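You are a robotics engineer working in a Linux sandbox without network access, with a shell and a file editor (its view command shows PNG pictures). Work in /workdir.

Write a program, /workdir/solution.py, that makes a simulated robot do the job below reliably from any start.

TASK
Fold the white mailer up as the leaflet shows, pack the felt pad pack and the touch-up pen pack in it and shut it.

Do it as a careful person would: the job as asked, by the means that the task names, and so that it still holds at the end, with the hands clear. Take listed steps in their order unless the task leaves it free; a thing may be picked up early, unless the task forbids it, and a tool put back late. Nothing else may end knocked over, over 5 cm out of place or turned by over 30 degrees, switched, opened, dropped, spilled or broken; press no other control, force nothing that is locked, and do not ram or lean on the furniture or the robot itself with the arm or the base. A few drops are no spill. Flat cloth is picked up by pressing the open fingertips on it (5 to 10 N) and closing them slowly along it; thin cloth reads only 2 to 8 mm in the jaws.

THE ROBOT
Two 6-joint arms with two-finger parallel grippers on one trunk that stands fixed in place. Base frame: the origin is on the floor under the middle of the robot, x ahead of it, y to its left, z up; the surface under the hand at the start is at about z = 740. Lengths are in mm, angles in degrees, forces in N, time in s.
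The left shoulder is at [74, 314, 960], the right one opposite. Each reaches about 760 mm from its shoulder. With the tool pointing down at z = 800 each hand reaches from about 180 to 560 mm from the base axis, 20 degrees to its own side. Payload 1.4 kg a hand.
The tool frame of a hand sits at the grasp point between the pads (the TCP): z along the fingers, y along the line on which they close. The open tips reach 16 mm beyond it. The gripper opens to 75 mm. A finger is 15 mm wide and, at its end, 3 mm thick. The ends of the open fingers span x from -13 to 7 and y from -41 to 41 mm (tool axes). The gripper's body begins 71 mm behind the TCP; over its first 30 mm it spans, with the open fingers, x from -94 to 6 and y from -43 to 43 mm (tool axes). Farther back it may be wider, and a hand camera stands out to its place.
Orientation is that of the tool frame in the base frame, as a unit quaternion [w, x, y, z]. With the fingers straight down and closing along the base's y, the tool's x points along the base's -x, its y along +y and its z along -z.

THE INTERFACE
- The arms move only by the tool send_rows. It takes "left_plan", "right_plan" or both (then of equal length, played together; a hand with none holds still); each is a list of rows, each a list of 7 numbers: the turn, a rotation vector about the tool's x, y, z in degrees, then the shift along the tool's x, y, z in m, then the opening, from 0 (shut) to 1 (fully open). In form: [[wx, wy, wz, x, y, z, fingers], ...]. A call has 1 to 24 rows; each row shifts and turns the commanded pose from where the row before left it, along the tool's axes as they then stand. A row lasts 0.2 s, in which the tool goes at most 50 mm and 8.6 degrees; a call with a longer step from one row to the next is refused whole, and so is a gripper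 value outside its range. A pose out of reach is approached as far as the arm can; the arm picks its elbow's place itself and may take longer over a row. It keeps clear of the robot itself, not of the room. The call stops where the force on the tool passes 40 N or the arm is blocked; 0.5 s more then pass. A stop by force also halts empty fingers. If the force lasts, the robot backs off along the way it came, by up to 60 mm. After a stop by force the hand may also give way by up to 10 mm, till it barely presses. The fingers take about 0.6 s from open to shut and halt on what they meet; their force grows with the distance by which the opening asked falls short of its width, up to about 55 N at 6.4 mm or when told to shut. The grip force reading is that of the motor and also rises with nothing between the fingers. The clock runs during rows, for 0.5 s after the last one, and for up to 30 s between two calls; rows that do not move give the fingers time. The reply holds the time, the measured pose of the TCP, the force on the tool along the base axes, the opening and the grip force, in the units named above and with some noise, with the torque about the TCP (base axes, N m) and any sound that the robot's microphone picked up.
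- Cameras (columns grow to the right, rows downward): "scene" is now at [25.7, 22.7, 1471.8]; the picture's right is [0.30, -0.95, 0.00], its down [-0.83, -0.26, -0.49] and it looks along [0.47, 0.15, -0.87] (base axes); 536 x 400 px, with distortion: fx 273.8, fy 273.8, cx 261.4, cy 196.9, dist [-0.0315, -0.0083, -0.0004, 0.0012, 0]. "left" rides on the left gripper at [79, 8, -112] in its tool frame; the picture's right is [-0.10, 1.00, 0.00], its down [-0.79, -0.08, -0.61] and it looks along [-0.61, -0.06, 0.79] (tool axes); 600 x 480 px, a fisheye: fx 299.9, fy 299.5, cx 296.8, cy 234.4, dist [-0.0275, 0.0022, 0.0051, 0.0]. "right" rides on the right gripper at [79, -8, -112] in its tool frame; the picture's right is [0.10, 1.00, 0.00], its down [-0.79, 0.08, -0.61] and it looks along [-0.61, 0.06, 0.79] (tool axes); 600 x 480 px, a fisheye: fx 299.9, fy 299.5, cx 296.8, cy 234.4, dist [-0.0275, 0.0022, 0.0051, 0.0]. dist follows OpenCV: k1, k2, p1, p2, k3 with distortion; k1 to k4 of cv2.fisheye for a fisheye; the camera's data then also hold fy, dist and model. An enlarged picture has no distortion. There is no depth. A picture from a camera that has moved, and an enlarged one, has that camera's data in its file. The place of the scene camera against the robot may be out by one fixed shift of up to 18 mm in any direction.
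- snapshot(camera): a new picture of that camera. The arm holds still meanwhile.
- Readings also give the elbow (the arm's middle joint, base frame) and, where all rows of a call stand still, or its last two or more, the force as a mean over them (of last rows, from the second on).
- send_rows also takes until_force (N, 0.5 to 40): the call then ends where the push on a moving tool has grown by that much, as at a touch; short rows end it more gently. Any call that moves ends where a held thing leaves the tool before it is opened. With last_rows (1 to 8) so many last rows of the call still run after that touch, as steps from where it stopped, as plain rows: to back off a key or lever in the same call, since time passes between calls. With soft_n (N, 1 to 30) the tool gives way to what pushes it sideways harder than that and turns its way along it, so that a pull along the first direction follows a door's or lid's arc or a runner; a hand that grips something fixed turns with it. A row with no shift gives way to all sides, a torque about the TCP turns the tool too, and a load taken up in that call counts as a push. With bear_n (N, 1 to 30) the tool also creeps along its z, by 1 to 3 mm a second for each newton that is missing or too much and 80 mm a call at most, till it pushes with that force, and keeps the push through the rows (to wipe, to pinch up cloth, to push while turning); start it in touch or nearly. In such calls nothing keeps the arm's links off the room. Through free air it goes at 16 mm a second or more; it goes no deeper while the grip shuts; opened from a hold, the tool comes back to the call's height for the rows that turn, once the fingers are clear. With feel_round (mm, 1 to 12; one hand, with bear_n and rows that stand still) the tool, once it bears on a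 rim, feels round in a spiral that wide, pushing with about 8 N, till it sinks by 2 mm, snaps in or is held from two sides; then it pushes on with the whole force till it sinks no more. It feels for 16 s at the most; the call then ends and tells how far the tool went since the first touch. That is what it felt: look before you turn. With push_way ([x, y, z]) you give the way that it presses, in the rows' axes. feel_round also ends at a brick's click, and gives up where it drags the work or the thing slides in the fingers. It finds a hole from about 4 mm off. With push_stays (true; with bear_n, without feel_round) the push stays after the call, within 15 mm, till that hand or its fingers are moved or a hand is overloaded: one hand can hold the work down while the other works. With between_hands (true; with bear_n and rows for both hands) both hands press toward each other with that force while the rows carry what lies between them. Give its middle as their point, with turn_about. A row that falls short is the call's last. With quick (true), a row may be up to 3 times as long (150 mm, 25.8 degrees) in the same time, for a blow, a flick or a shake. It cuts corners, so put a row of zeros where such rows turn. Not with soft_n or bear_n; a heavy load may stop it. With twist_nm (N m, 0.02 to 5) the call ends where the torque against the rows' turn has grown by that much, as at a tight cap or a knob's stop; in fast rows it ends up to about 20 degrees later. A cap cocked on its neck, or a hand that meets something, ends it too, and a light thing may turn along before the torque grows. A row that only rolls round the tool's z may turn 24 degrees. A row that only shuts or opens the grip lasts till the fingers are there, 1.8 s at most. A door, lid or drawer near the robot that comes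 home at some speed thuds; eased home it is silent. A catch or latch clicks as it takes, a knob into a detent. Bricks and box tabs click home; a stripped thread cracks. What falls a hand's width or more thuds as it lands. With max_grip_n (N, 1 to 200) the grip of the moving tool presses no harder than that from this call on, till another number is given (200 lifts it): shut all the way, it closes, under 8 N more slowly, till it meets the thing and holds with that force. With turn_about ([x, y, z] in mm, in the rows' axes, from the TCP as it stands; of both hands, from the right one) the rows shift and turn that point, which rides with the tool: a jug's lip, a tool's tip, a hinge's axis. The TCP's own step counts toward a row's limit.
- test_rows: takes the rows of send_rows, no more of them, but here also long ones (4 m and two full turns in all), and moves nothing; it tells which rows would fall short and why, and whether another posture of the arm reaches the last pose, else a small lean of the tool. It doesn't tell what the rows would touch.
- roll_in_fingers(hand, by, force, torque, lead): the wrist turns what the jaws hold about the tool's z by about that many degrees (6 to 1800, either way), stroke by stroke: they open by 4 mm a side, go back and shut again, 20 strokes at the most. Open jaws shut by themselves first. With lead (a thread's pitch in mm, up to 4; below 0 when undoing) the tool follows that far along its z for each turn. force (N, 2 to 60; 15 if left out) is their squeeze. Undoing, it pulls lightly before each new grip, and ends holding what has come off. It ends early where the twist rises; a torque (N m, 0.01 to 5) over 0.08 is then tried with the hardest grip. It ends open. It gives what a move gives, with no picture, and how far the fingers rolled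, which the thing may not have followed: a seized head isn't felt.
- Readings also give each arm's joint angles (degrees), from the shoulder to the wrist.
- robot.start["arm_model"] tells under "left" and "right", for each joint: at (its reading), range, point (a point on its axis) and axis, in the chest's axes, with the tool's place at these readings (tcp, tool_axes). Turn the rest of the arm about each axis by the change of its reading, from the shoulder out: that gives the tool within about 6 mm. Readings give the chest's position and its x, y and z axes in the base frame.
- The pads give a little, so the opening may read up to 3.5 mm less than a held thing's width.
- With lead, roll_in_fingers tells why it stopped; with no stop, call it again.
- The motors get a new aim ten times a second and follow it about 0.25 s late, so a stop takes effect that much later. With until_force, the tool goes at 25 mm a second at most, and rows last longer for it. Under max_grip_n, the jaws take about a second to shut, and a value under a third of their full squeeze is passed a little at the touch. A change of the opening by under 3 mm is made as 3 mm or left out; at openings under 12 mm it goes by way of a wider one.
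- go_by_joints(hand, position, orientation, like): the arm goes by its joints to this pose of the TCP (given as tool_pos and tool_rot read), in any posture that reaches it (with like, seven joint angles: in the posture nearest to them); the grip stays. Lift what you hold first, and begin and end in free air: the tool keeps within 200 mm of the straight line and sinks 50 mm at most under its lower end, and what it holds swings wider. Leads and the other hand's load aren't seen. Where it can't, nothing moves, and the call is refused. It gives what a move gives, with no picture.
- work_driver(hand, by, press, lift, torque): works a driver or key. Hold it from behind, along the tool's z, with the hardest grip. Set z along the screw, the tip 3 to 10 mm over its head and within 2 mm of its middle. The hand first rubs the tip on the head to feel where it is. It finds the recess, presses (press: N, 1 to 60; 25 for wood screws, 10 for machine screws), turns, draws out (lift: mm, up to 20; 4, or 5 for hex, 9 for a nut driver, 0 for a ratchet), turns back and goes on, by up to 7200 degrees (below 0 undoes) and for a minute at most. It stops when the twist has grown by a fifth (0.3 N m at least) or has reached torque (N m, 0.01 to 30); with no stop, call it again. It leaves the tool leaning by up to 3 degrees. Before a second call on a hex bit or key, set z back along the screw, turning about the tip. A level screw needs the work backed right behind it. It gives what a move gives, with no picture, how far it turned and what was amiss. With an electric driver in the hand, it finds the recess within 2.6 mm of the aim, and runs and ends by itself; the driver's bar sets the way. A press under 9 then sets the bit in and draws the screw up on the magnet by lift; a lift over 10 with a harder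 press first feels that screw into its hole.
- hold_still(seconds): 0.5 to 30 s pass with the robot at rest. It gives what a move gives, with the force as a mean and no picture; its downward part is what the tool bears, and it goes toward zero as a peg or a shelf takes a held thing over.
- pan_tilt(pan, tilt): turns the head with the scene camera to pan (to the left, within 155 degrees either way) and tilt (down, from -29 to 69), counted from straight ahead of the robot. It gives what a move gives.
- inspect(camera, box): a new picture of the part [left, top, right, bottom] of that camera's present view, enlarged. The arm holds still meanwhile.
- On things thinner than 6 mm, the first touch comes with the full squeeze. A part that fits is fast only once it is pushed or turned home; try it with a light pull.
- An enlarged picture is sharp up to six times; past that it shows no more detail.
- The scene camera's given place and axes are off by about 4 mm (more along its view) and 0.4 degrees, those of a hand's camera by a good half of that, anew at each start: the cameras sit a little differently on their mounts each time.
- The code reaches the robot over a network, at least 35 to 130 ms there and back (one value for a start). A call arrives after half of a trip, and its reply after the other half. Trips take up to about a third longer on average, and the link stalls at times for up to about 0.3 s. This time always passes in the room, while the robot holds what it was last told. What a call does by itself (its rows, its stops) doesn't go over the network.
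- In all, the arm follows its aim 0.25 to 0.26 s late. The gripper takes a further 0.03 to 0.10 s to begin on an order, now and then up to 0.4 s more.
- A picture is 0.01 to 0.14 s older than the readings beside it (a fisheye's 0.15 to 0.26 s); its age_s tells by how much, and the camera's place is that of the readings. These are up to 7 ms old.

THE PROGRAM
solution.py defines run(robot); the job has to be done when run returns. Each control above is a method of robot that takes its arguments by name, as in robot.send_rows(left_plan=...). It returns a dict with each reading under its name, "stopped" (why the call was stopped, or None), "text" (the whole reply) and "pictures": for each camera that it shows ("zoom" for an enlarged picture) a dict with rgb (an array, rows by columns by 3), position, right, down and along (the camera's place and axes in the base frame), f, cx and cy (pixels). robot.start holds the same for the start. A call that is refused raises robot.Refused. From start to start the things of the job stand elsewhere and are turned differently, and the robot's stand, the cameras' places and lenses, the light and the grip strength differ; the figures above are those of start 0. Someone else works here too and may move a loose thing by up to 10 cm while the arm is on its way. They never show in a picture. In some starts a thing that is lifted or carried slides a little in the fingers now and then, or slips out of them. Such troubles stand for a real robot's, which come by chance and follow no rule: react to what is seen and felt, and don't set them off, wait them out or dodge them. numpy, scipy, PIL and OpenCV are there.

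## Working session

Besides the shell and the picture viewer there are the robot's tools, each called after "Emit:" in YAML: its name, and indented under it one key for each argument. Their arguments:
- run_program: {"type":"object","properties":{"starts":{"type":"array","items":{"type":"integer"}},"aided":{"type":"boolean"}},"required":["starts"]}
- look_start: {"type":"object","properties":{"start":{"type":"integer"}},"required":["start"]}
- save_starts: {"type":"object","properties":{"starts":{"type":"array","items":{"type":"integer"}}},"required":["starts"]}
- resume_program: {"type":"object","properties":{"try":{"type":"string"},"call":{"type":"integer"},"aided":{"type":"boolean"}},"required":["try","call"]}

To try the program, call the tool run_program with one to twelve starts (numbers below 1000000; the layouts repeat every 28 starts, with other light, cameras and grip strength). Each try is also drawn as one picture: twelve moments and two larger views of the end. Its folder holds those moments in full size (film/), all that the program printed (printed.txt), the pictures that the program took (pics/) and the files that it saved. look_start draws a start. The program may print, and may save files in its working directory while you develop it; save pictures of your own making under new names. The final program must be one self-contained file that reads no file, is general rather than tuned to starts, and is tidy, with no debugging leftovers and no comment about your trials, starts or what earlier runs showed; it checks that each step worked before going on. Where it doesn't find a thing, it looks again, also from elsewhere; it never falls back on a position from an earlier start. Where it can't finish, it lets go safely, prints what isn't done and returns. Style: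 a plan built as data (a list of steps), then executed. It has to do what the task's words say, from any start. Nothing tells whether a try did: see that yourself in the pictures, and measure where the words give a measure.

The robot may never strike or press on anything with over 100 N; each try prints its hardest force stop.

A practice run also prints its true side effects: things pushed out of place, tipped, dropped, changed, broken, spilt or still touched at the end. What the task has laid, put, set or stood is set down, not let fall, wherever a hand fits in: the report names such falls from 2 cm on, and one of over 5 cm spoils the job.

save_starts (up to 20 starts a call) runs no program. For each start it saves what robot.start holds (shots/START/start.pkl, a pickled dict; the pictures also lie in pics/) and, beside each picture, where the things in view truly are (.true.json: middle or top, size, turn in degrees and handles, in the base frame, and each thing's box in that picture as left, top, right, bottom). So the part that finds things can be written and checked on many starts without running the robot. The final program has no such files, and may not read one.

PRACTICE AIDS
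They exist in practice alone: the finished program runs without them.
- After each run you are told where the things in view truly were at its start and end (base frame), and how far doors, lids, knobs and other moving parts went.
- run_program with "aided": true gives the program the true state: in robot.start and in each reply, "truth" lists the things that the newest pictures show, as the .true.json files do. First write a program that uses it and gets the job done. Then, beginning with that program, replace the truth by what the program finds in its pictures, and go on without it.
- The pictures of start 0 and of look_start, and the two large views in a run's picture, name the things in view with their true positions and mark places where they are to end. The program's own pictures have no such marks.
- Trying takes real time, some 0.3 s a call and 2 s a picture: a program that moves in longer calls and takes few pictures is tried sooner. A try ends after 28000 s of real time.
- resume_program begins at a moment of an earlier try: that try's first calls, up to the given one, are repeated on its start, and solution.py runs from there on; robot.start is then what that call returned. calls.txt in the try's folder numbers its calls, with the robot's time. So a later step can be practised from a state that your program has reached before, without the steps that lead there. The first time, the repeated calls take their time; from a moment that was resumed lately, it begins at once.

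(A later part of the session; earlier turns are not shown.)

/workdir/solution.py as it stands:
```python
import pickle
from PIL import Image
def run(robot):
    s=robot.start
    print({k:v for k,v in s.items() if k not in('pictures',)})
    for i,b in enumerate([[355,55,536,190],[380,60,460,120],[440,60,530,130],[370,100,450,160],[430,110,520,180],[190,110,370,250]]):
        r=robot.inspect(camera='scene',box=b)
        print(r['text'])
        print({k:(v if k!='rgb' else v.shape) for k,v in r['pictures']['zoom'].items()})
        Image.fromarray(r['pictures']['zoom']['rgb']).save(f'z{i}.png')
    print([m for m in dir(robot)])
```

View /tmp/m.png

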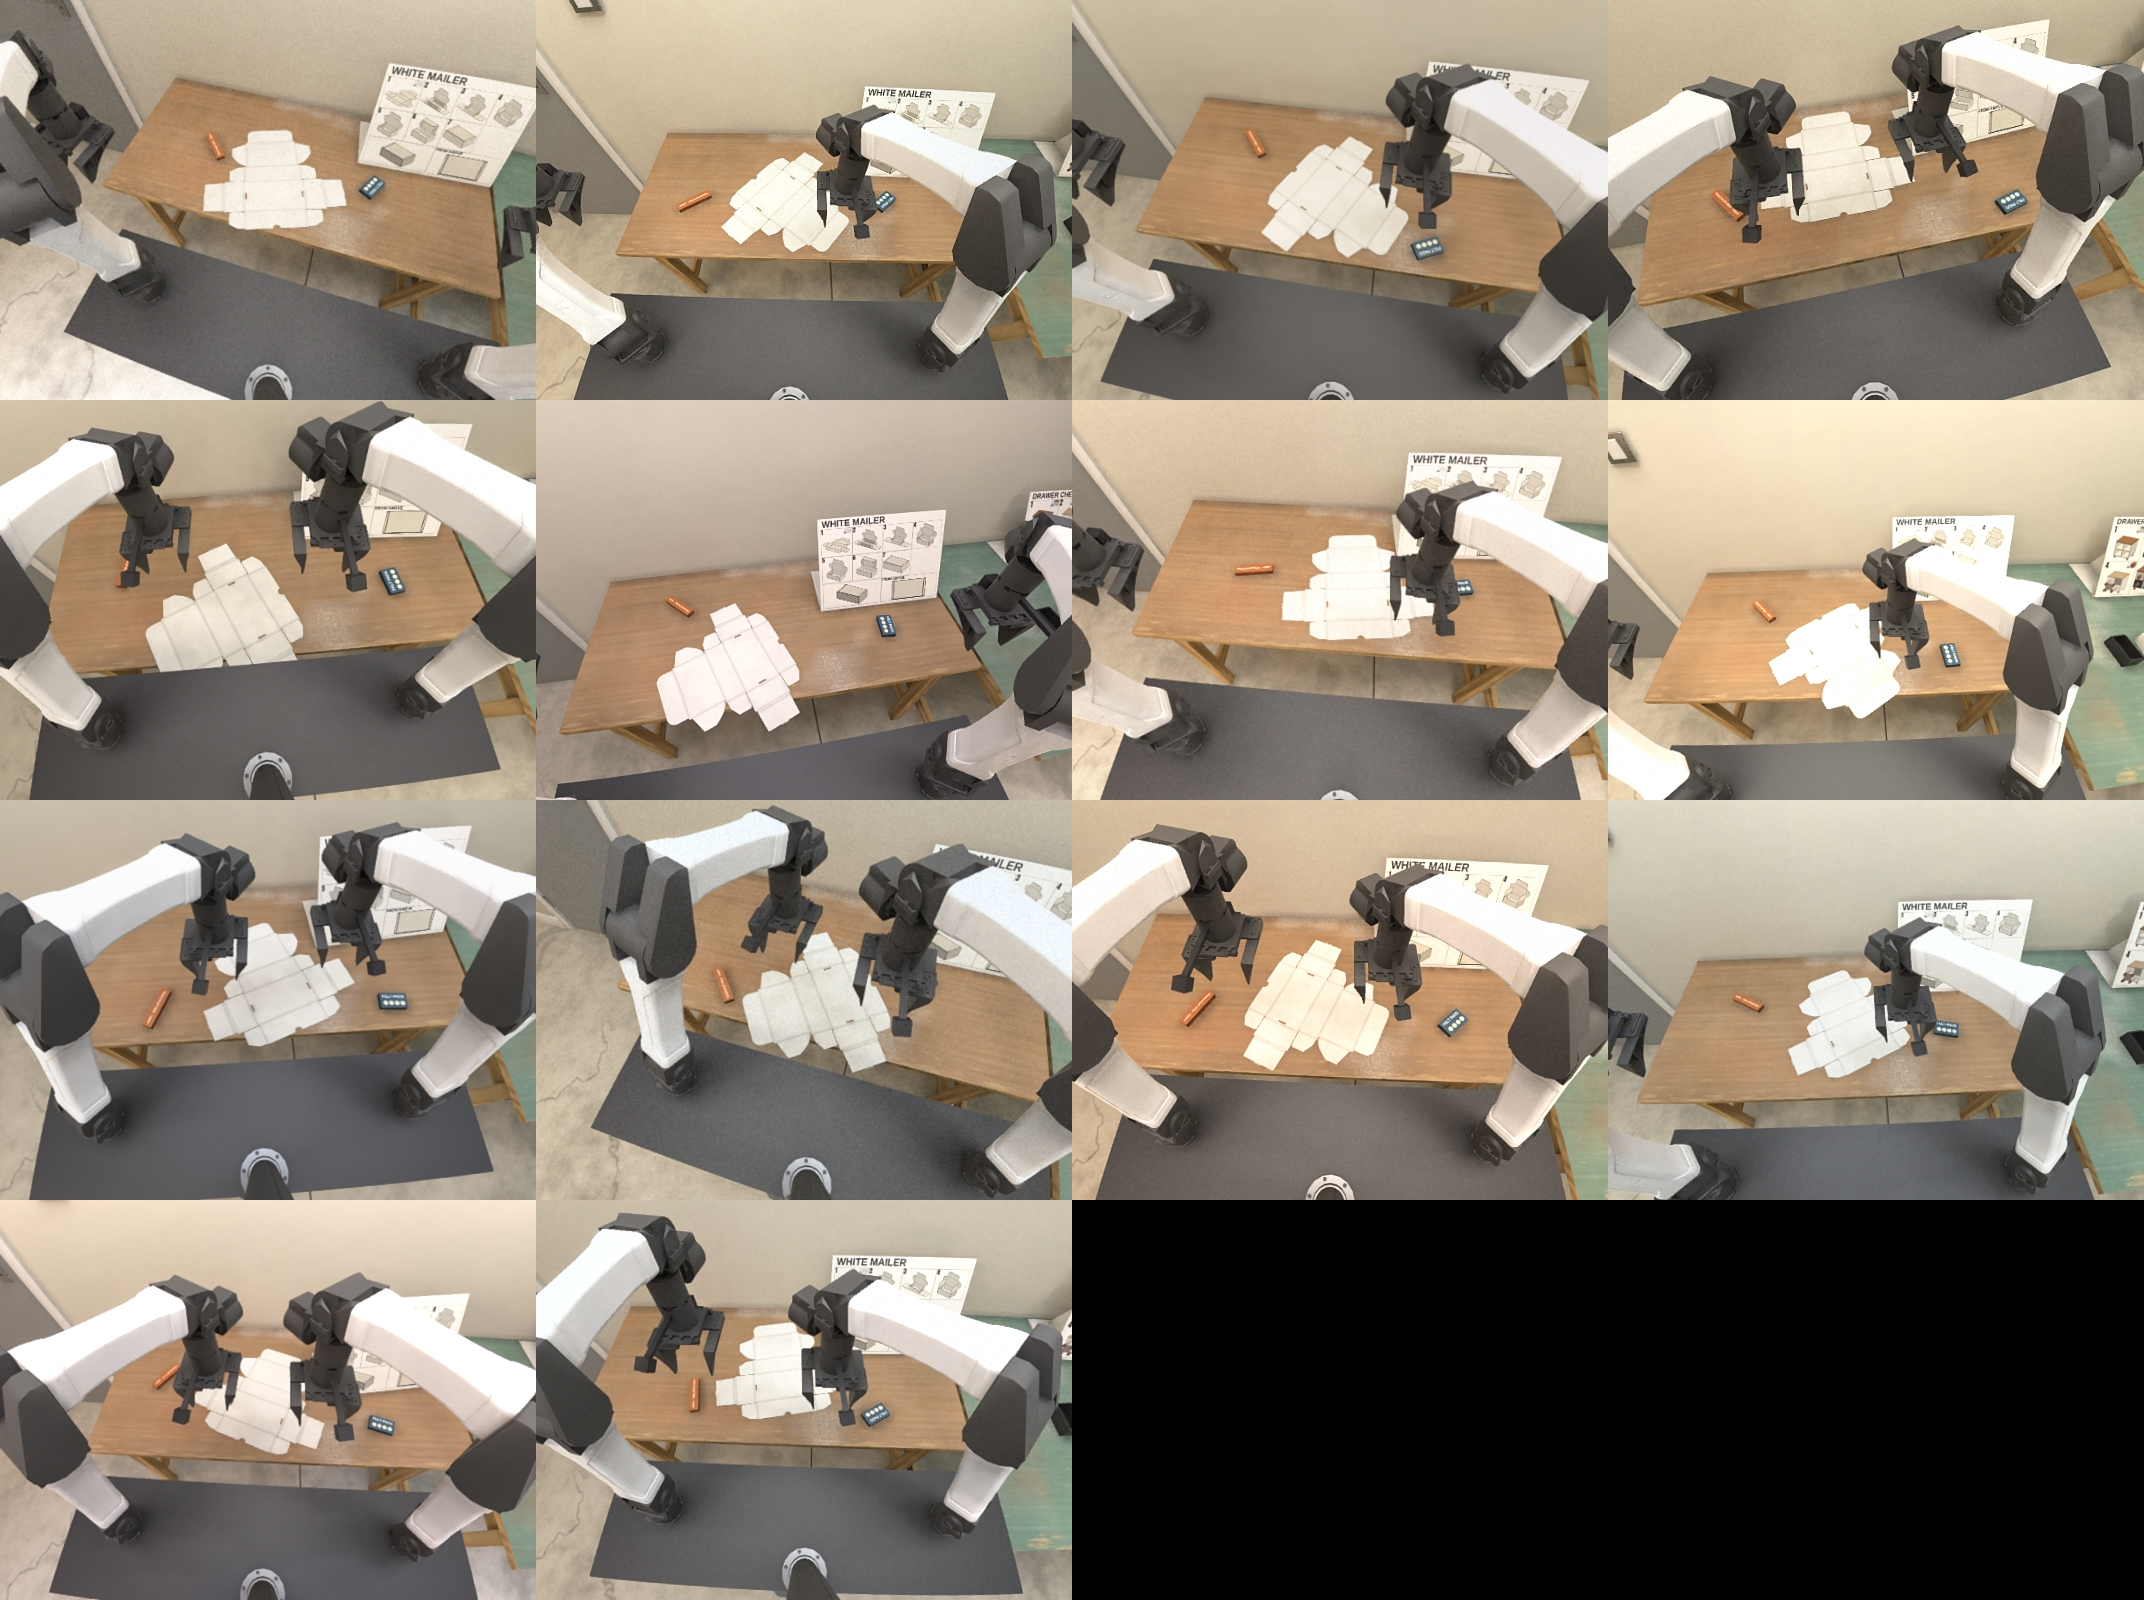

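```bash
mkdir -p /workdir/dev; cd /workdir
cat > dev/lib0.py <<'EOF'
import numpy as np, cv2, pickle, time
from scipy.spatial.transform import Rotation as Rot
from PIL import Image
np.set_printoptions(precision=1, suppress=True, linewidth=160)
def pose(p, R):
    T=np.eye(4); T[:3,:3]=R; T[:3,3]=p; return T
def rot(axis, deg):
    a=np.array(axis,float); return Rot.from_rotvec(a/np.linalg.norm(a)*np.radians(deg)).as_matrix()
DOWN=np.diag([-1.,1,-1])
def read_pose(r,h):
    q=r[h+'_tool_rot']; return pose(r[h+'_tool_pos'],Rot.from_quat([q[1],q[2],q[3],q[0]]).as_matrix())
def diff(A,B):
    return B[:3,3]-A[:3,3], np.degrees(Rot.from_matrix(B[:3,:3]@A[:3,:3].T).as_rotvec())
class Arms:
    def __init__(s,robot):
        s.robot=robot; s.r=robot.start
        s.cmd={h:read_pose(s.r,h) for h in('left','right')}
        s.grip={h:min(1,s.r[h+'_gripper_width']/75) for h in('left','right')}
    def go(s,left=None,right=None,speed=30,turn=7,gl=None,gr=None,**kw):
        tg={h:T for h,T in(('left',left),('right',right)) if T is not None}
        for h,g in(('left',gl),('right',gr)):
            if g is not None: s.grip[h]=g; tg.setdefault(h,s.cmd[h])
        n=1
        for h,T in tg.items():
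            d,w=diff(s.cmd[h],T); n=max(n,int(np.ceil(max(np.linalg.norm(d)/speed,np.linalg.norm(w)/turn))))
        plans={}
        for h,T in tg.items():
            A=s.cmd[h]; d,w=diff(A,T); rows=[]; P=A
            for i in range(1,n+1):
                Q=pose(A[:3,3]+d*i/n,Rot.from_rotvec(np.radians(w)*i/n).as_matrix()@A[:3,:3])
                D=np.linalg.inv(P)@Q; P=Q
                rows.append([*map(float,np.degrees(Rot.from_matrix(D[:3,:3]).as_rotvec())),*map(float,D[:3,3]/1000),float(s.grip[h])])
            plans[h+'_plan']=rows; s.cmd[h]=T
        for i in range(0,n,24):
            s.r=s.robot.send_rows(**{k:v[i:i+24] for k,v in plans.items()},**kw)
            if s.r['stopped']: print('STOP',s.r['stopped']); break
        return s.r
    def show(s,tag=''):
        for h in('left','right'):
            d,w=diff(s.cmd[h],read_pose(s.r,h))
            print(tag,h[0],'t',s.r['time'],'pos',np.array(s.r[h+'_tool_pos']),'err',d,w,'F',s.r[h+'_force'],'q',s.r[h+'_joint angles'],'w',s.r[h+'_gripper_width'])
def project(c,P):
    P=np.atleast_2d(P)-c['position']; x=P@c['right']/(P@c['along']); y=P@c['down']/(P@c['along'])
    return np.c_[x*c['f']+c['cx'],y*c['f']+c['cy']]
def zoom_at(robot,cam,P,half):
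    u,v=project(cam,np.array(P,float))[0]
    box=[int(max(0,u-half)),int(max(0,v-half*.74)),int(min(536,u+half)),int(min(400,v+half*.74))]
    return robot.inspect(camera='scene',box=box)
EOF
cat > dev/e1.py <<'EOF'
def run(robot):
    A=Arms(robot); A.show('start')
    t0=time.time()
    r=A.go(left=pose([250,450,950],DOWN),right=pose([250,-450,950],DOWN)); A.show('park'); print(r['text'], list(r['pictures']), time.time()-t0)
    for i in range(3):
        t0=time.time(); r=A.go(left=A.cmd['left'],right=A.cmd['right']); A.show('zero'); print(time.time()-t0)
    r=robot.pan_tilt(pan=0,tilt=58); print(r['text'],list(r['pictures']))
    t0=time.time(); cam=robot.snapshot(camera='scene')['pictures']['scene']; print('snap',time.time()-t0)
    c=np.array([491,-15,742.])
    zoom_at(robot,cam,c+[70,0,0],85)
    for d in([0,140,0],[0,-140,0],[170,70,0],[170,-70,0],[-40,0,0]):
        t0=time.time(); zoom_at(robot,cam,c+d,42); print('zoom',time.time()-t0)
    for k,(R,g) in enumerate([(DOWN,1),(rot([0,0,1],-90)@DOWN,1),(rot([0,0,1],-90)@rot([0,1,0],-90)@DOWN,1),(rot([0,0,1],-90)@rot([0,1,0],-90)@DOWN@rot([0,0,1],90),1),(rot([0,0,1],-90)@rot([0,1,0],-90)@DOWN@rot([0,0,1],90),0),(rot([0,0,1],-90)@rot([0,1,0],-90)@DOWN@rot([0,0,1],-90),0)]):
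        t0=time.time(); A.go(left=pose([330,0 if k>1 else 80,1000],R),gl=g); A.show('p%d'%k); print(time.time()-t0)
        T=read_pose(A.r,'left')
        zoom_at(robot,cam,T[:3,3]+T[:3,:3]@[-10,0,-60],70)
        robot.snapshot(camera='left')
EOF
cat dev/lib0.py dev/e1.py > solution.py
```

```text
(no output)
```

Emit:
run_program:
  starts: [3]
  aided: true

```text
start 3: the program ran to its end; ended at 29 s after 31 calls; force stops 0; side effects: none; picture: runs/003_start3/film.png
truly, at the start (base frame, mm): white mailer middle [491.0, -15.0, 741.0], turned -90.0 degrees; felt pad pack middle [324.0, -464.0, 748.0], turned 105.0 degrees; white mailer inside top [495.0, -15.0, 743.0], turned -90.0 degrees; touch-up pen pack middle [476.0, 286.0, 748.0], turned -143.0 degrees; white mailer left front ear middle [413.0, 98.0, 741.0], turned to -0.0 degrees (shut 90.0, open 0.0); white mailer right front ear middle [411.0, -127.0, 741.0], turned to -0.0 degrees (shut 90.0, open 0.0); white mailer right inner wall middle [490.0, -201.0, 741.0], turned to -0.0 degrees (shut 90.0, open 0.0); white mailer right wall top middle [490.0, -170.0, 741.0], turned to -0.0 degrees (shut 90.0, open 0.0); white mailer front wall middle [411.0, -15.0, 741.0], turned to 0.0 degrees (shut 90.0, open 0.0); white mailer right outer wall middle [490.0, -138.0, 741.0], turned to -0.0 degrees (shut 90.0, open 0.0); white mailer left outer wall middle [492.0, 107.0, 741.0], turned to -0.0 degrees (shut 90.0, open 0.0); white mailer left wall top middle [492.0, 140.0, 741.0], turned to -0.0 degrees (shut 90.0, open 0.0); white mailer left inner wall middle [492.0, 171.0, 741.0], turned to -0.0 degrees (shut 90.0, open 0.0); white mailer right back ear middle [569.0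, -128.0, 741.0], turned to 0.0 degrees (shut 90.0, open 0.0); white mailer left back ear middle [571.0, 97.0, 741.0], turned to 0.0 degrees (shut 90.0, open 0.0); white mailer back wall middle [572.0, -16.0, 741.0], turned to -0.0 degrees (shut 90.0, open 0.0)
truly, at the end (base frame, mm): white mailer middle [491.0, -15.0, 741.0], turned -90.0 degrees; felt pad pack middle [324.0, -464.0, 748.0], turned 105.0 degrees; white mailer inside top [495.0, -15.0, 743.0], turned -90.0 degrees; touch-up pen pack middle [476.0, 286.0, 748.0], turned -143.0 degrees; white mailer front wall middle [411.0, -15.0, 741.0], turned to 0.0 degrees (shut 90.0, open 0.0); white mailer left front ear middle [413.0, 98.0, 741.0], turned to -0.0 degrees (shut 90.0, open 0.0); white mailer right front ear middle [411.0, -127.0, 741.0], turned to -0.0 degrees (shut 90.0, open 0.0); white mailer left outer wall middle [492.0, 107.0, 741.0], turned to -0.0 degrees (shut 90.0, open 0.0); white mailer right outer wall middle [490.0, -138.0, 741.0], turned to -0.0 degrees (shut 90.0, open 0.0); white mailer left wall top middle [492.0, 140.0, 741.0], turned to -0.0 degrees (shut 90.0, open 0.0); white mailer right wall top middle [490.0, -170.0, 741.0], turned to -0.0 degrees (shut 90.0, open 0.0); white mailer back wall middle [572.0, -16.0, 741.0], turned to -0.0 degrees (shut 90.0, open 0.0); white mailer left inner wall middle [492.0, 171.0, 741.0], turned to -0.0 degrees (shut 90.0, open 0.0); white mailer right inner wall middle [490.0, -201.0, 741.0], turned to -0.0 degrees (shut 90.0, open 0.0); white mailer left back ear middle [571.0, 97.0, 741.0], turned to 0.0 degrees (shut 90.0, open 0.0); white mailer right back ear middle [569.0, -128.0, 741.0], turned to 0.0 degrees (shut 90.0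, open 0.0)
truly, parts that move: white mailer left front ear turns from 90 (shut) to 0 (open) degrees: -0 at the start, -0 to -0 on the way, -0 at the end; white mailer right front ear turns from 90 (shut) to 0 (open) degrees: -0 at the start, -0 to -0 on the way, -0 at the end; white mailer right inner wall turns from 90 (shut) to 0 (open) degrees: -0 at the start, -0 to -0 on the way, -0 at the end; white mailer right wall top turns from 90 (shut) to 0 (open) degrees: -0 at the start, -0 to -0 on the way, -0 at the end; white mailer front wall turns from 90 (shut) to 0 (open) degrees: 0 at the start, 0 to 0 on the way, 0 at the end; white mailer right outer wall turns from 90 (shut) to 0 (open) degrees: -0 at the start, -0 to -0 on the way, -0 at the end; white mailer left outer wall turns from 90 (shut) to 0 (open) degrees: -0 at the start, -0 to -0 on the way, -0 at the end; white mailer left wall top turns from 90 (shut) to 0 (open) degrees: -0 at the start, -0 to -0 on the way, -0 at the end
.6]
left_elbow: [84.0, 316.0, 1224.0]
right_tool_pos: [248.6, -451.2, 950.6]
right_tool_rot: [-0.002, 0.001, 1.0, -0.003]
right_force: [-0.5, -0.9, -0.3]
right_moment: [-0.03, 0.01, -0.04]
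right_gripper_width: 75.0
right_grasp_force: 0.1
right_joint angles: [-32.9, 1.6, 0.0, 109.7, 68.6, 90.4, -32.7]
right_elbow: [83.1, -314.9, 1224.0]
chest position: [0.0, -0.2, 959.8]
chest axes: [[1.0, 0.0, 0.0], [0.0, 1.0, 0.0], [0.0, 0.0, 1.0]]
head pan, tilt: [0.0, 58.0] []
snap 0.49309873580932617
zoom 0.39461803436279297
zoom 0.3442809581756592
zoom 0.3207662105560303
zoom 0.3425576686859131
zoom 0.35010528564453125
p0 l t 10.2 pos [327.6  79.  999.5] err [-2.4 -1.  -0.5] [-0.3  0.1 -0.1] F [-3.5, 2.7, -2.4] q [35.2, 25.3, 0.0, 69.0, 85.6, 89.7, 35.1] w 75.0
p0 r t 10.2 pos [ 248.6 -451.3  950.6] err [-1.4 -1.3  0.6] [-0.3  0.2 -0.2] F [-0.7, 1.0, 0.0] q [-32.9, 1.6, 0.0, 109.7, 68.6, 90.4, -32.7] w 75.0
1.8529982566833496
p1 l t 13.5 pos [330.8  79.1 999.1] err [ 0.8 -0.9 -0.9] [0.2 0.1 0.3] F [2.0, -2.2, 1.0] q [44.4, 24.9, 0.0, 69.8, 85.6, 90.2, -45.3] w 75.0
p1 r t 13.5 pos [ 248.7 -451.2  950.6] err [-1.3 -1.2  0.6] [-0.3  0.1 -0.1] F [-1.3, 0.5, 0.3] q [-32.9, 1.6, 0.0, 109.7, 68.6, 90.4, -32.7] w 75.0
1.9240005016326904
p2 l t 16.8 pos [ 331.8   -0.2 1000.6] err [ 1.8 -0.2  0.6] [ 0.2 -0.2  0.2] F [-0.8, -0.9, 0.7] q [26.3, 6.2, 0.0, 142.1, -57.8, 26.6, -0.7] w 75.0
p2 r t 16.8 pos [ 248.7 -451.2  950.6] err [-1.3 -1.2  0.6] [-0.3  0.1 -0.1] F [-0.3, 0.5, -1.0] q [-32.9, 1.6, 0.0, 109.7, 68.6, 90.4, -32.7] w 75.0
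1.8536972999572754
p3 l t 20.5 pos [329.5  -0.7 998. ] err [-0.5 -0.7 -2. ] [-0.   0.3 -0. ] F [-0.8, -0.3, 2.0] q [30.8, 10.4, 0.0, 154.7, -75.0, 30.7, -89.8] w 75.0
p3 r t 20.5 pos [ 248.7 -451.3  950.6] err [-1.3 -1.3  0.6] [-0.3  0.1 -0.1] F [0.1, -0.7, -0.1] q [-32.9, 1.6, 0.0, 109.7, 68.6, 90.4, -32.7] w 75.0
1.9508552551269531
p4 l t 22.0 pos [329.4  -1.2 998.7] err [-0.6 -1.2 -1.3] [ 0.1  0.2 -0. ] F [1.0, 1.1, -0.7] q [30.9, 10.2, 0.0, 154.7, -74.7, 30.9, -90.0] w 0.0
p4 r t 22.0 pos [ 248.8 -451.2  950.6] err [-1.2 -1.2  0.6] [-0.3  0.1 -0.1] F [-0.5, 1.0, -0.4] q [-32.9, 1.6, 0.0, 109.7, 68.6, 90.4, -32.7] w 75.0
0.8108177185058594
p5 l t 28.6 pos [331.9  -0.2 999.1] err [ 1.9 -0.2 -0.9] [-0.2 -0.1  0.2] F [-0.2, 0.1, 1.2] q [23.0, 22.6, 0.0, 135.6, -68.3, 23.3, 90.0] w 0.0
p5 r t 28.6 pos [ 248.8 -451.2  950.6] err [-1.2 -1.2  0.6] [-0.3  0.1 -0.1] F [0.4, 0.0, 0.8] q [-32.9, 1.6, 0.0, 109.7, 68.6, 90.3, -32.7] w 75.0
3.9134364128112793
```

```bash
cd /workdir/runs/003_start3; head -30 printed.txt | cut -c1-250; ls pics | tr '\n' ' '; head -c 1200 calls.txt; cat > /workdir/dev/mont.py <<'EOF'
import sys,glob
from PIL import Image, ImageDraw
def mont(files,cols=3,out='/tmp/m.png',scale=1.0):
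    ims=[Image.open(f).convert('RGB') for f in files]
    w=int(max(i.width for i in ims)*scale); h=int(max(i.height for i in ims)*scale)
    W=Image.new('RGB',(w*min(cols,len(ims)),h*((len(ims)+cols-1)//cols)))
    for k,(im,f) in enumerate(zip(ims,files)):
        im=im.resize((int(im.width*scale),int(im.height*scale)),Image.LANCZOS)
        ImageDraw.Draw(im).text((3,3),f.split('/')[-1],fill=(255,0,0)); W.paste(im,((k%cols)*w,(k//cols)*h))
    W.save(out)
if __name__=='__main__':
    mont(sys.argv[3:],int(sys.argv[1]),scale=float(sys.argv[2]))
EOF
python3 /workdir/dev/mont.py 3 1 $(ls pics/*zoom.png | tail -6)
```

```text
start l t 0.0 pos [313.2 116.2 952.9] err [0. 0. 0.] [0. 0. 0.] F [0.2, 0.5, -0.2] q [31.7, 17.1, 0.0, 91.0, 71.8, 89.9, 31.6] w 75.0
start r t 0.0 pos [ 342.  -197.9  952.7] err [0. 0. 0.] [0. 0. 0.] F [-1.1, 0.3, 0.0] q [17.3, 15.2, 0.0, 93.4, 71.1, 89.8, 17.2] w 75.0
park l t 3.0 pos [249.8 451.3 950.2] err [-0.2  1.3  0.2] [0.3 0.3 0.1] F [0.6, 0.2, -0.2] q [-32.7, 1.9, 0.0, 109.5, 68.6, 90.4, -32.6] w 75.0
park r t 3.0 pos [ 248.5 -451.2  950.5] err [-1.5 -1.2  0.5] [-0.3  0.2 -0.1] F [-0.6, 1.2, -0.3] q [-32.9, 1.6, 0.0, 109.7, 68.6, 90.4, -32.7] w 75.0
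time: 3.0
left_tool_pos: [249.8, 451.3, 950.2]
left_tool_rot: [-0.003, -0.001, 1.0, 0.003]
left_force: [0.6, 0.2, -0.2]
left_moment: [0.02, 0.04, 0.03]
left_gripper_width: 75.0
left_grasp_force: 0.1
left_joint angles: [-32.7, 1.9, 0.0, 109.5, 68.6, 90.4, -32.6]
left_elbow: [84.0, 316.0, 1224.0]
right_tool_pos: [248.5, -451.2, 950.5]
right_tool_rot: [-0.002, 0.001, 1.0, -0.003]
right_force: [-0.6, 1.2, -0.3]
right_moment: [-0.02, 0.03, -0.01]
right_gripper_width: 75.0
right_grasp_force: 0.1
right_joint angles: [-32.9, 1.6, 0.0, 109.7, 68.6, 90.4, -32.7]
right_elbow: [83.1, -314.9, 1224.0]
left joints allow a turn about the tool's z of: [80.0, -160.0]
right joints allow a turn about the tool's z of: [160.0, -80.0]
chest position: [0.0, -0.2, 959.8]
chest axes: [[1.0, 0.0, 0.0], [0.0, 1.0, 0.0], [0.0, 0.0, 1.0]]
head pan, tilt: [-12.1, 60.9] [] 1.8184149265289307
zero l t 3.8 pos [250.2 451.5 950.1] err [0.2 1.5 0.1] [0.3 0.2 0.1] F [-0.1, -0.5, -0.1] q [-32.7, 1.9, 0.0, 109.5, 68.5, 90.4, -32.6] w 75.0
zero r t 3.8 pos [ 248.5 -451.2  950.6] err [-1.5 -1.2  0.6] [-0.3  0.2 -0.2] F [-1.2, 0.5, -0.6] q [-32.9, 1.6, 0.0, 109.7, 68.6, 90.4, -32.7] w 75.0
0.4818916320800781
zero l t 4.5 pos [250.2 451.5 950.1] err [0.2 1.5 0.1] [0.3 0.2 0.1] F [-0.5, -0.3, -1.3] q [-32.7, 1.9, 0.0, 109.5, 68.5, 90.4, -32.6] w 75.0
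000_left.json 000_left.png 000_right.json 000_right.png 000_scene.json 000_scene.png 007_scene.json 007_scene.png 008_zoom.json 008_zoom.png 009_zoom.json 009_zoom.png 010_zoom.json 010_zoom.png 011_zoom.json 011_zoom.png 012_zoom.json 012_zoom.png 013_zoom.json 013_zoom.png 015_zoom.json 015_zoom.png 016_left.json 016_left.png 019_zoom.json 019_zoom.png 020_left.json 020_left.png 022_zoom.json 022_zoom.png 023_left.json 023_left.png 026_zoom.json 026_zoom.png 027_left.json 027_left.png 029_zoom.json 029_zoom.png 030_left.json 030_left.png 034_zoom.json 034_zoom.png 035_left.json 035_left.png 1 3.0 s send_rows
2 3.8 s send_rows
3 4.5 s send_rows
4 5.3 s send_rows
5 6.5 s pan_tilt
6 6.5 s snapshot
7 6.6 s inspect
8 6.7 s inspect
9 6.8 s inspect
10 6.8 s inspect
11 6.9 s inspect
12 7.0 s inspect
13 10.2 s send_rows
14 10.2 s inspect
15 10.3 s snapshot
16 13.5 s send_rows
17 13.5 s inspect
18 13.6 s snapshot
19 16.8 s send_rows
20 16.9 s inspect
21 16.9 s snapshot
22 20.5 s send_rows
23 20.6 s inspect
24 20.6 s snapshot
25 22.0 s send_rows
26 22.1 s inspect
27 22.2 s snapshot
28 27.5 s send_rows
29 28.6 s send_rows
30 28.7 s inspect
31 28.8 s snapshot
```

View /tmp/m.png

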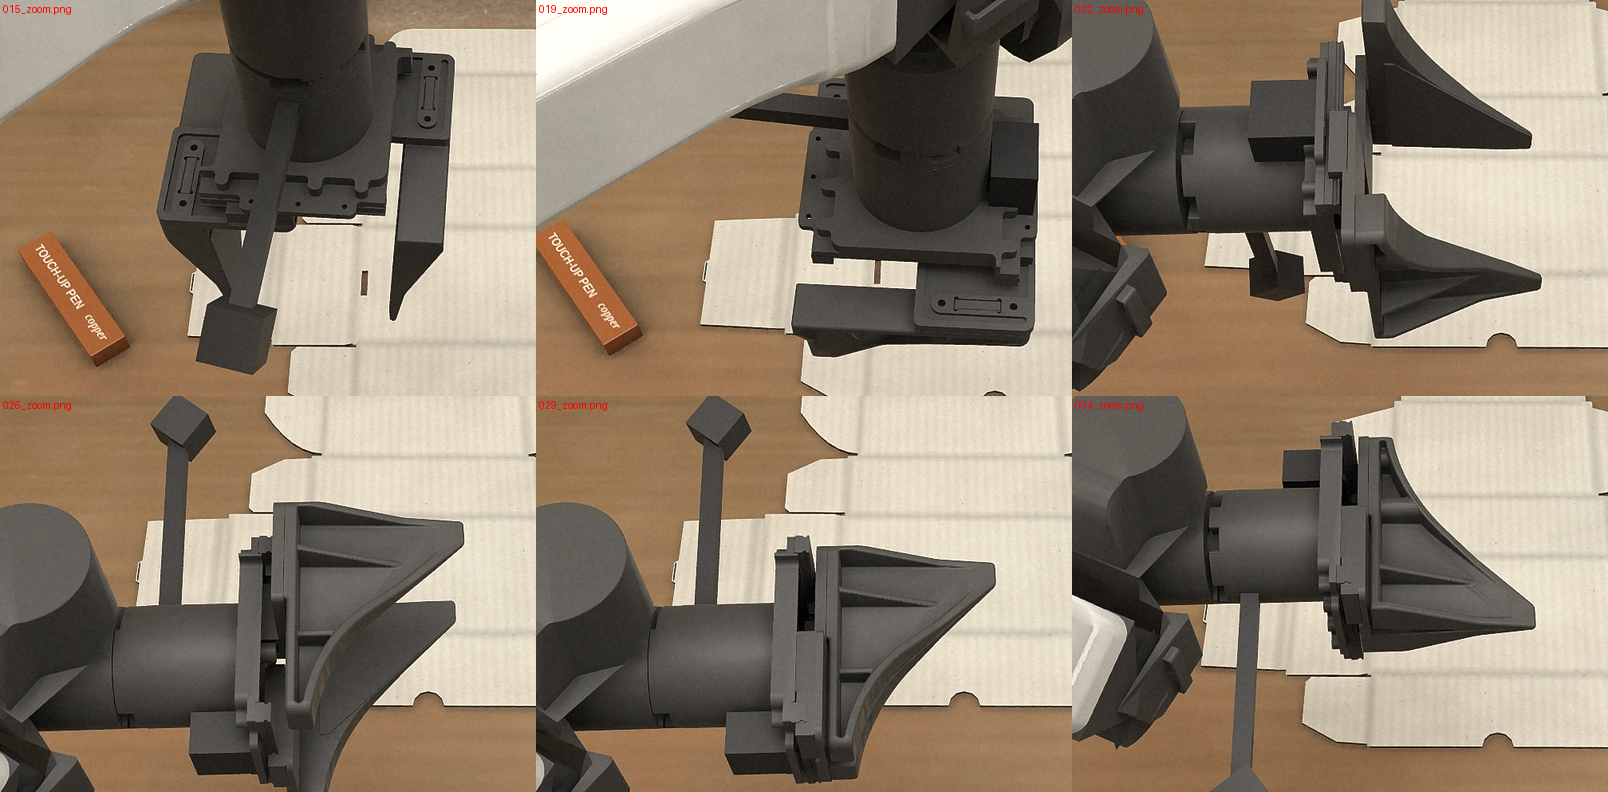

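```bash
cd /workdir; cat > dev/util.py <<'EOF'
import numpy as np, cv2, json
def load(f):
    c=json.load(open(f[:-4]+'.json')); c={k:(np.array(v) if isinstance(v,list) else v) for k,v in c.items()}
    c['rgb']=cv2.imread(f)[:,:,::-1].copy(); return c
def proj(c,P):
    P=np.asarray(P,float)-c['position']; z=P@c['along']; x=P@c['right']/z; y=P@c['down']/z
    if c.get('model')=='fisheye':
        X=P@c['right'];Y=P@c['down'];r=np.hypot(X,Y)+1e-9; t=np.arctan2(r,z); k=c['dist']
        td=t*(1+k[0]*t**2+k[1]*t**4+k[2]*t**6+k[3]*t**8); x=X/r*td; y=Y/r*td
    elif c.get('model')=='radial':
        k1,k2,p1,p2,k3=c['dist']; r2=x*x+y*y; g=1+k1*r2+k2*r2**2+k3*r2**3
        x,y=x*g+2*p1*x*y+p2*(r2+2*x*x),y*g+p1*(r2+2*y*y)+2*p2*x*y
    return np.stack([x*c['f']+c['cx'],y*c.get('fy',c['f'])+c['cy']],-1)
def rect(c,o,ex,ey,xr,yr,s):
    X,Y=np.meshgrid(np.arange(xr[0]*s,xr[1]*s)/s,np.arange(yr[1]*s,yr[0]*s,-1)/s)
    uv=proj(c,np.array(o)+X[...,None]*ex+Y[...,None]*ey).astype(np.float32)
    return cv2.remap(c['rgb'],uv[...,0],uv[...,1],cv2.INTER_CUBIC)
def grid(im,xr,yr,s,step=10):
    im=im.copy(); ov=im.copy()
    for x in range(int(np.ceil(xr[0]/step))*step,xr[1],step):
        u=int((x-xr[0])*s); cv2.line(ov,(u,0),(u,im.shape[0]),(255,0,0) if x%50==0 else (0,120,255),1)
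        if x%(2*step)==0: cv2.putText(im,str(x),(u+1,10),0,.35,(255,255,0),1);cv2.putText(ov,str(x),(u+1,10),0,.35,(255,255,0),1)
    for y in range(int(np.ceil(yr[0]/step))*step,yr[1],step):
        v=int((yr[1]-y)*s); cv2.line(ov,(0,v),(im.shape[1],v),(255,0,0) if y%50==0 else (0,120,255),1)
        if y%(2*step)==0: cv2.putText(im,str(y),(0,v-1),0,.35,(255,255,0),1);cv2.putText(ov,str(y),(0,v-1),0,.35,(255,255,0),1)
    return cv2.addWeighted(im,.65,ov,.35,0)
def save(im,f='/tmp/m.png'): cv2.imwrite(f,im[:,:,::-1])
EOF
cd dev; python3 -c "
from util import *
xr=(-230,230);yr=(-125,285);s=3.5
acc=None
for n in ['008','013','011','012','009','010']:
    c=load(f'../runs/003_start3/pics/{n}_zoom.png')
    im=rect(c,[491,-15.3,742.5],np.array([-0.006,-1,0]),np.array([1,-0.006,0]),xr,yr,s)
    if acc is None: acc=im
    else:
        m=cv2.erode((im.sum(2)>0).astype('u1'),np.ones((9,9)))>0; acc[m]=im[m]
save(acc,'/tmp/blank.png'); save(grid(acc,xr,yr,s))
"
```

```text
(no output)
```

View /tmp/m.png

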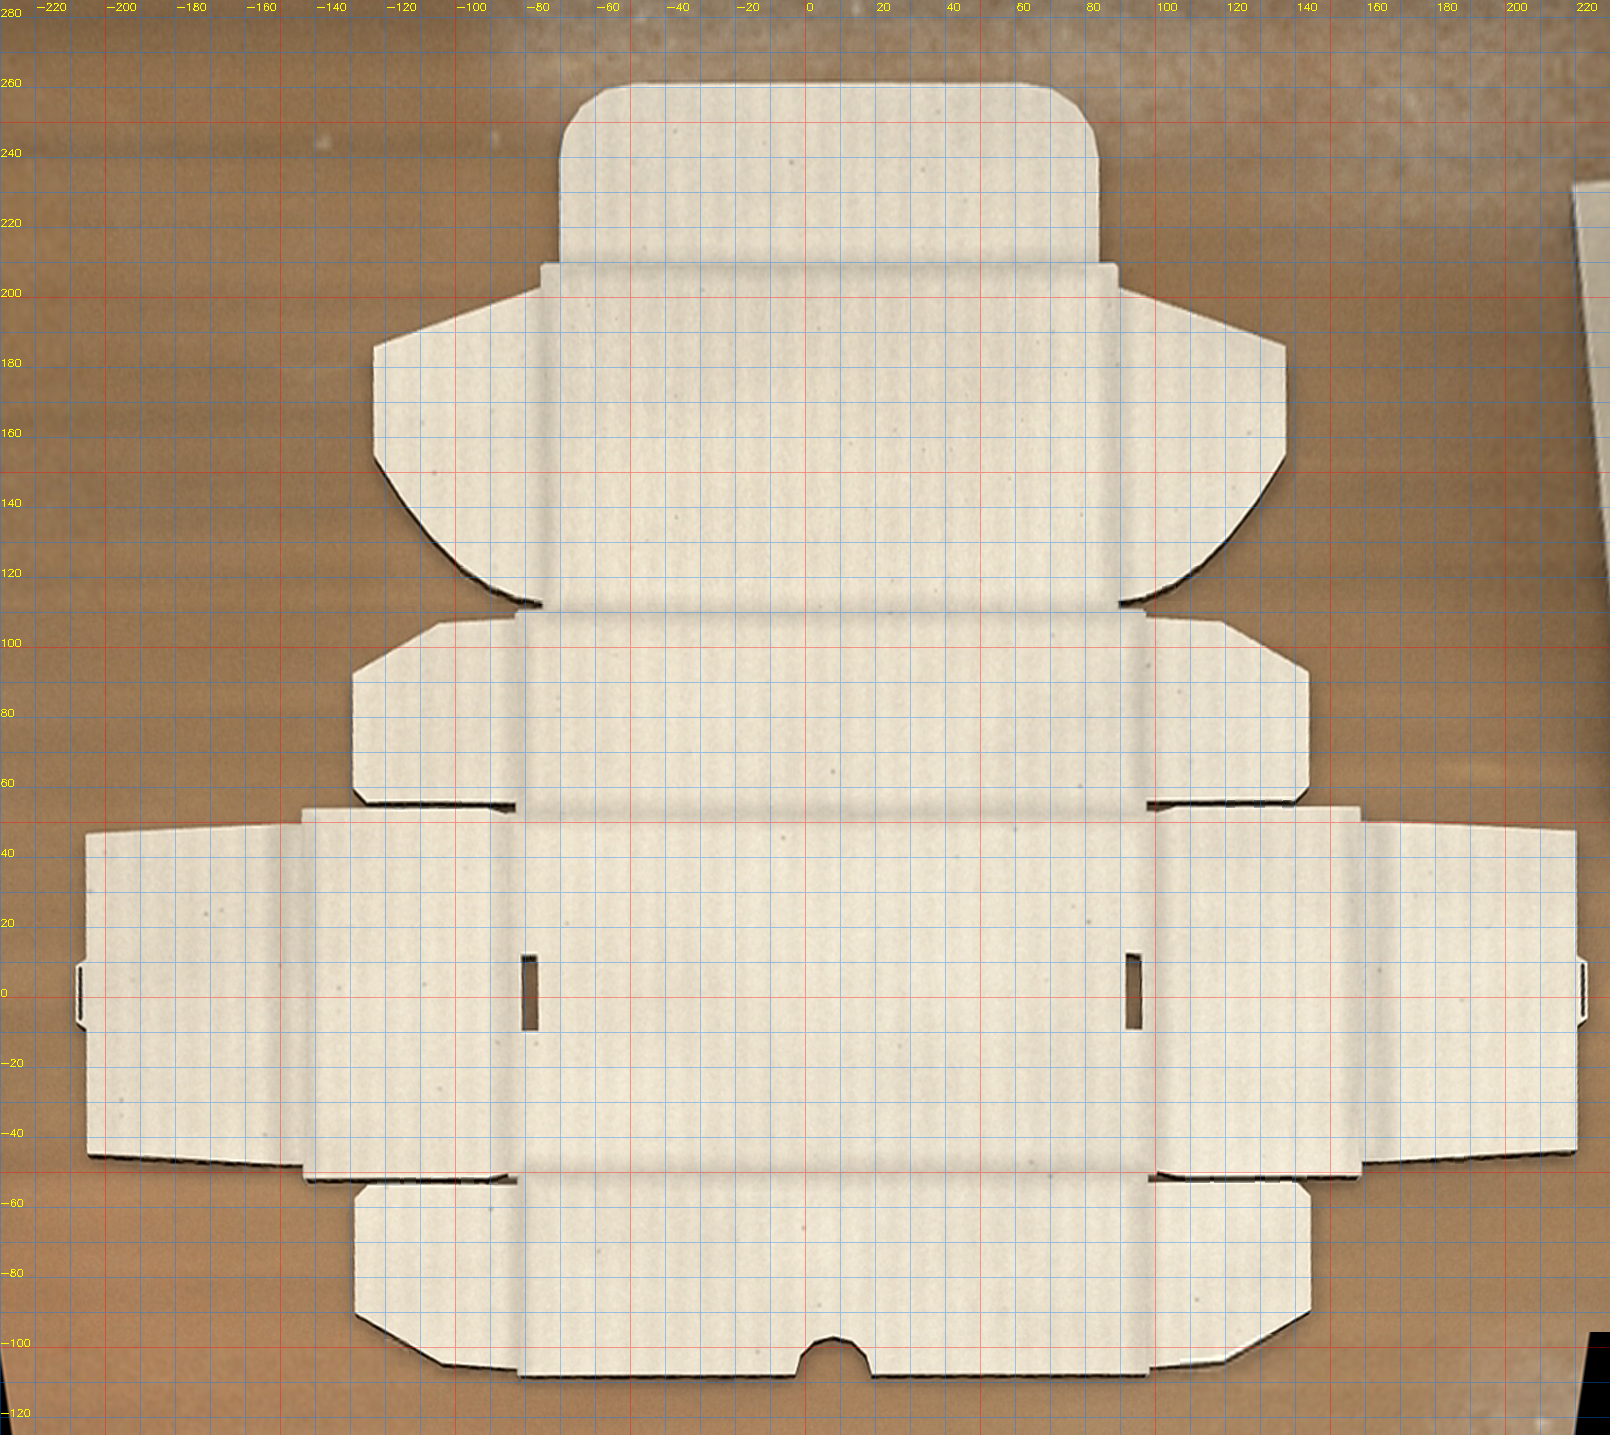

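```bash
cd /workdir/dev; python3 -c "
from util import *
exec(open('lib0.py').read())
D=DOWN
out=[]
R=rot([0,0,1],-90)@rot([0,1,0],-90)@DOWN
for n,RR,p,o,ey in [('029',R@rot([0,0,1],90),[329.4,-1.2,998.7],[0,0,0],0),('034',R@rot([0,0,1],-90),[331.9,-.2,999.1],[0,0,0],0),('022',R,[331.8,-.2,1000.6],[-3,0,0],1)]:
    c=load(f'../runs/003_start3/pics/{n}_zoom.png')
    xr=(-170,40);yr=(-110,110);s=2.8
    im=rect(c,np.array(p)+RR@o,RR[:,2],RR[:,ey],xr,yr,s)
    im=(255*(im/255.)**.6).astype('u1')
    out.append(grid(im,xr,yr,s))
save(np.hstack(out))
"; python3 -c "
import sys; sys.path.insert(0,'/workdir/dev')
from mont import mont
mont(['/workdir/runs/003_start3/pics/%s_left.png'%n for n in ('016','030')],2,'/tmp/m2.png',1.3)"
```

```text
(no output)
```

View /tmp/m.png

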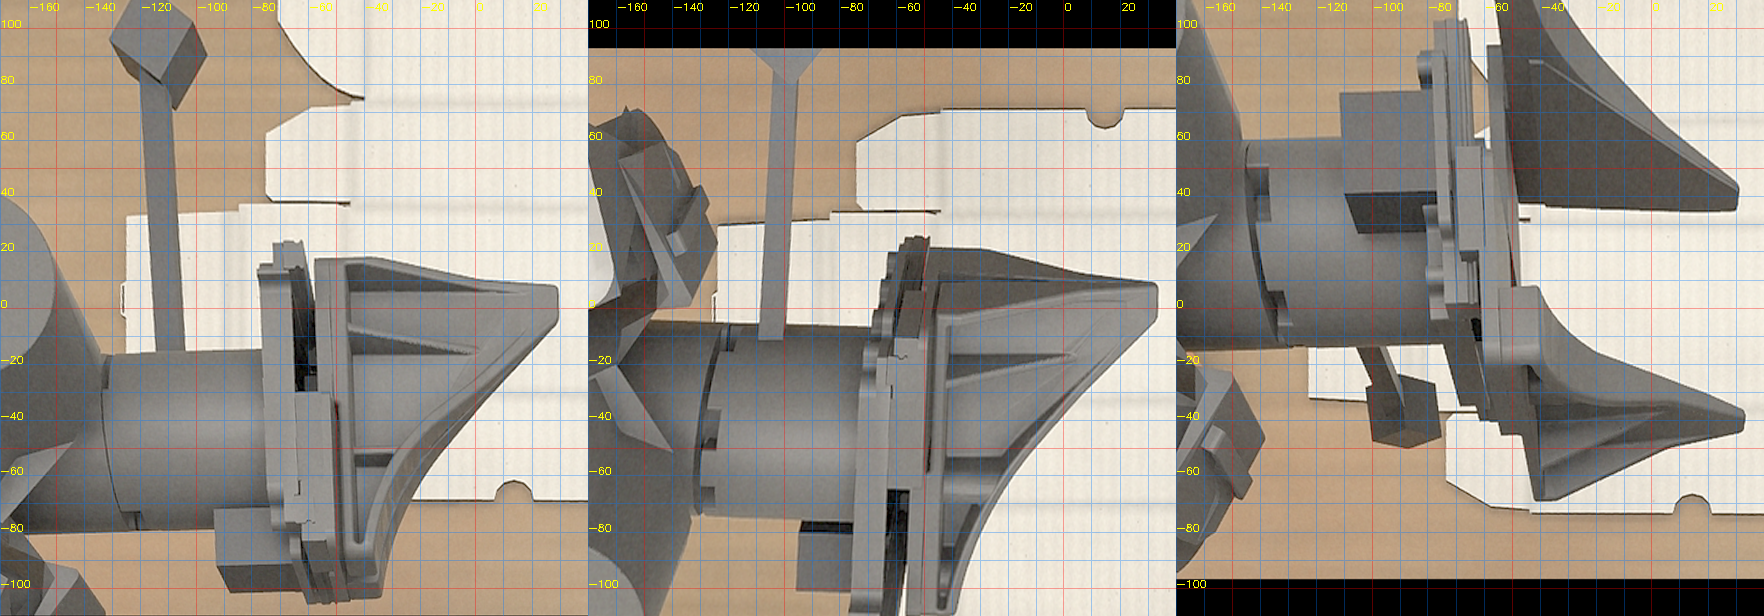

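View /tmp/m2.png

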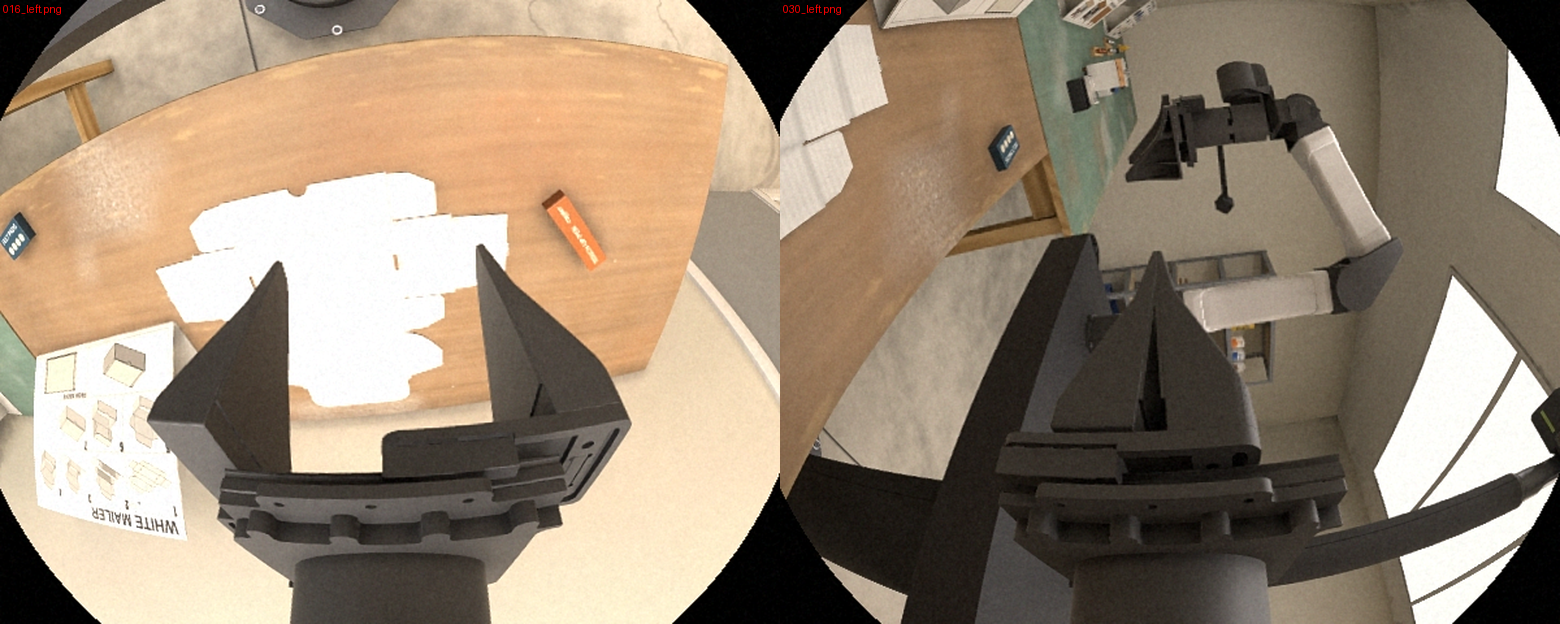

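```bash
cd /workdir; cat >> dev/lib0.py <<'EOF'
def tool(az,el,roll=0):
    """fingers point along azimuth az, el degrees below level; roll 0 = camera under/behind"""
    return rot([0,0,1],az)@rot([0,1,0],-(90-el))@DOWN@rot([0,0,1],roll)
def truth(r):
    return {t['name'].replace('white mailer ',''):t for t in r.get('truth',[])}
EOF
cat > dev/e2.py <<'EOF'
def run(robot):
    A=Arms(robot)
    park={'left':pose([250,450,950],DOWN),'right':pose([250,-450,950],DOWN)}
    A.go(**park)
    robot.pan_tilt(pan=0,tilt=58)
    cam=robot.snapshot(camera='scene')['pictures']['scene']
    c=np.array(truth(robot.start)['white mailer']['centre'])
    log=[]; z=zoom_at(robot,cam,c+[50,0,0],95)['pictures']['zoom']
    rng=np.random.default_rng(1)
    for h,sg in(('left',1),('right',-1)):
        for k in range(18):
            for _ in range(50):
                az=-sg*rng.uniform(0,100); el=rng.uniform(40,90); roll=rng.uniform(-100,100)
                R=tool(az,el,roll); p=c+[rng.uniform(-100,40),sg*rng.uniform(0,140),rng.uniform(70,150)]
                T=pose(p,R); d=np.linalg.inv(A.cmd[h])@T
                row=[*map(float,np.degrees(Rot.from_matrix(d[:3,:3]).as_rotvec())),*map(float,d[:3,3]/1000),1]
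                if np.linalg.norm(row[:3])>75: continue
                t=robot.test_rows(**{h+'_plan':[row]})
                if k<1: print(t['text'])
                if 'short' not in t['text'] or 'no row' in t['text'].lower(): break
            A.go(**{h:T},speed=45,turn=8)
            r=robot.snapshot(camera=h)
            log.append((h,T,{k:v for k,v in A.r.items() if k!='pictures'},r['pictures'][h]))
        A.go(**{h:pose([330,sg*250,950],DOWN)},speed=45,turn=8)
        A.go(**{h:park[h]},speed=45,turn=8)
    pickle.dump((robot.start,z,log),open('log.pkl','wb'))
EOF
cat dev/lib0.py dev/e2.py > solution.py
```

```text
(no output)
```

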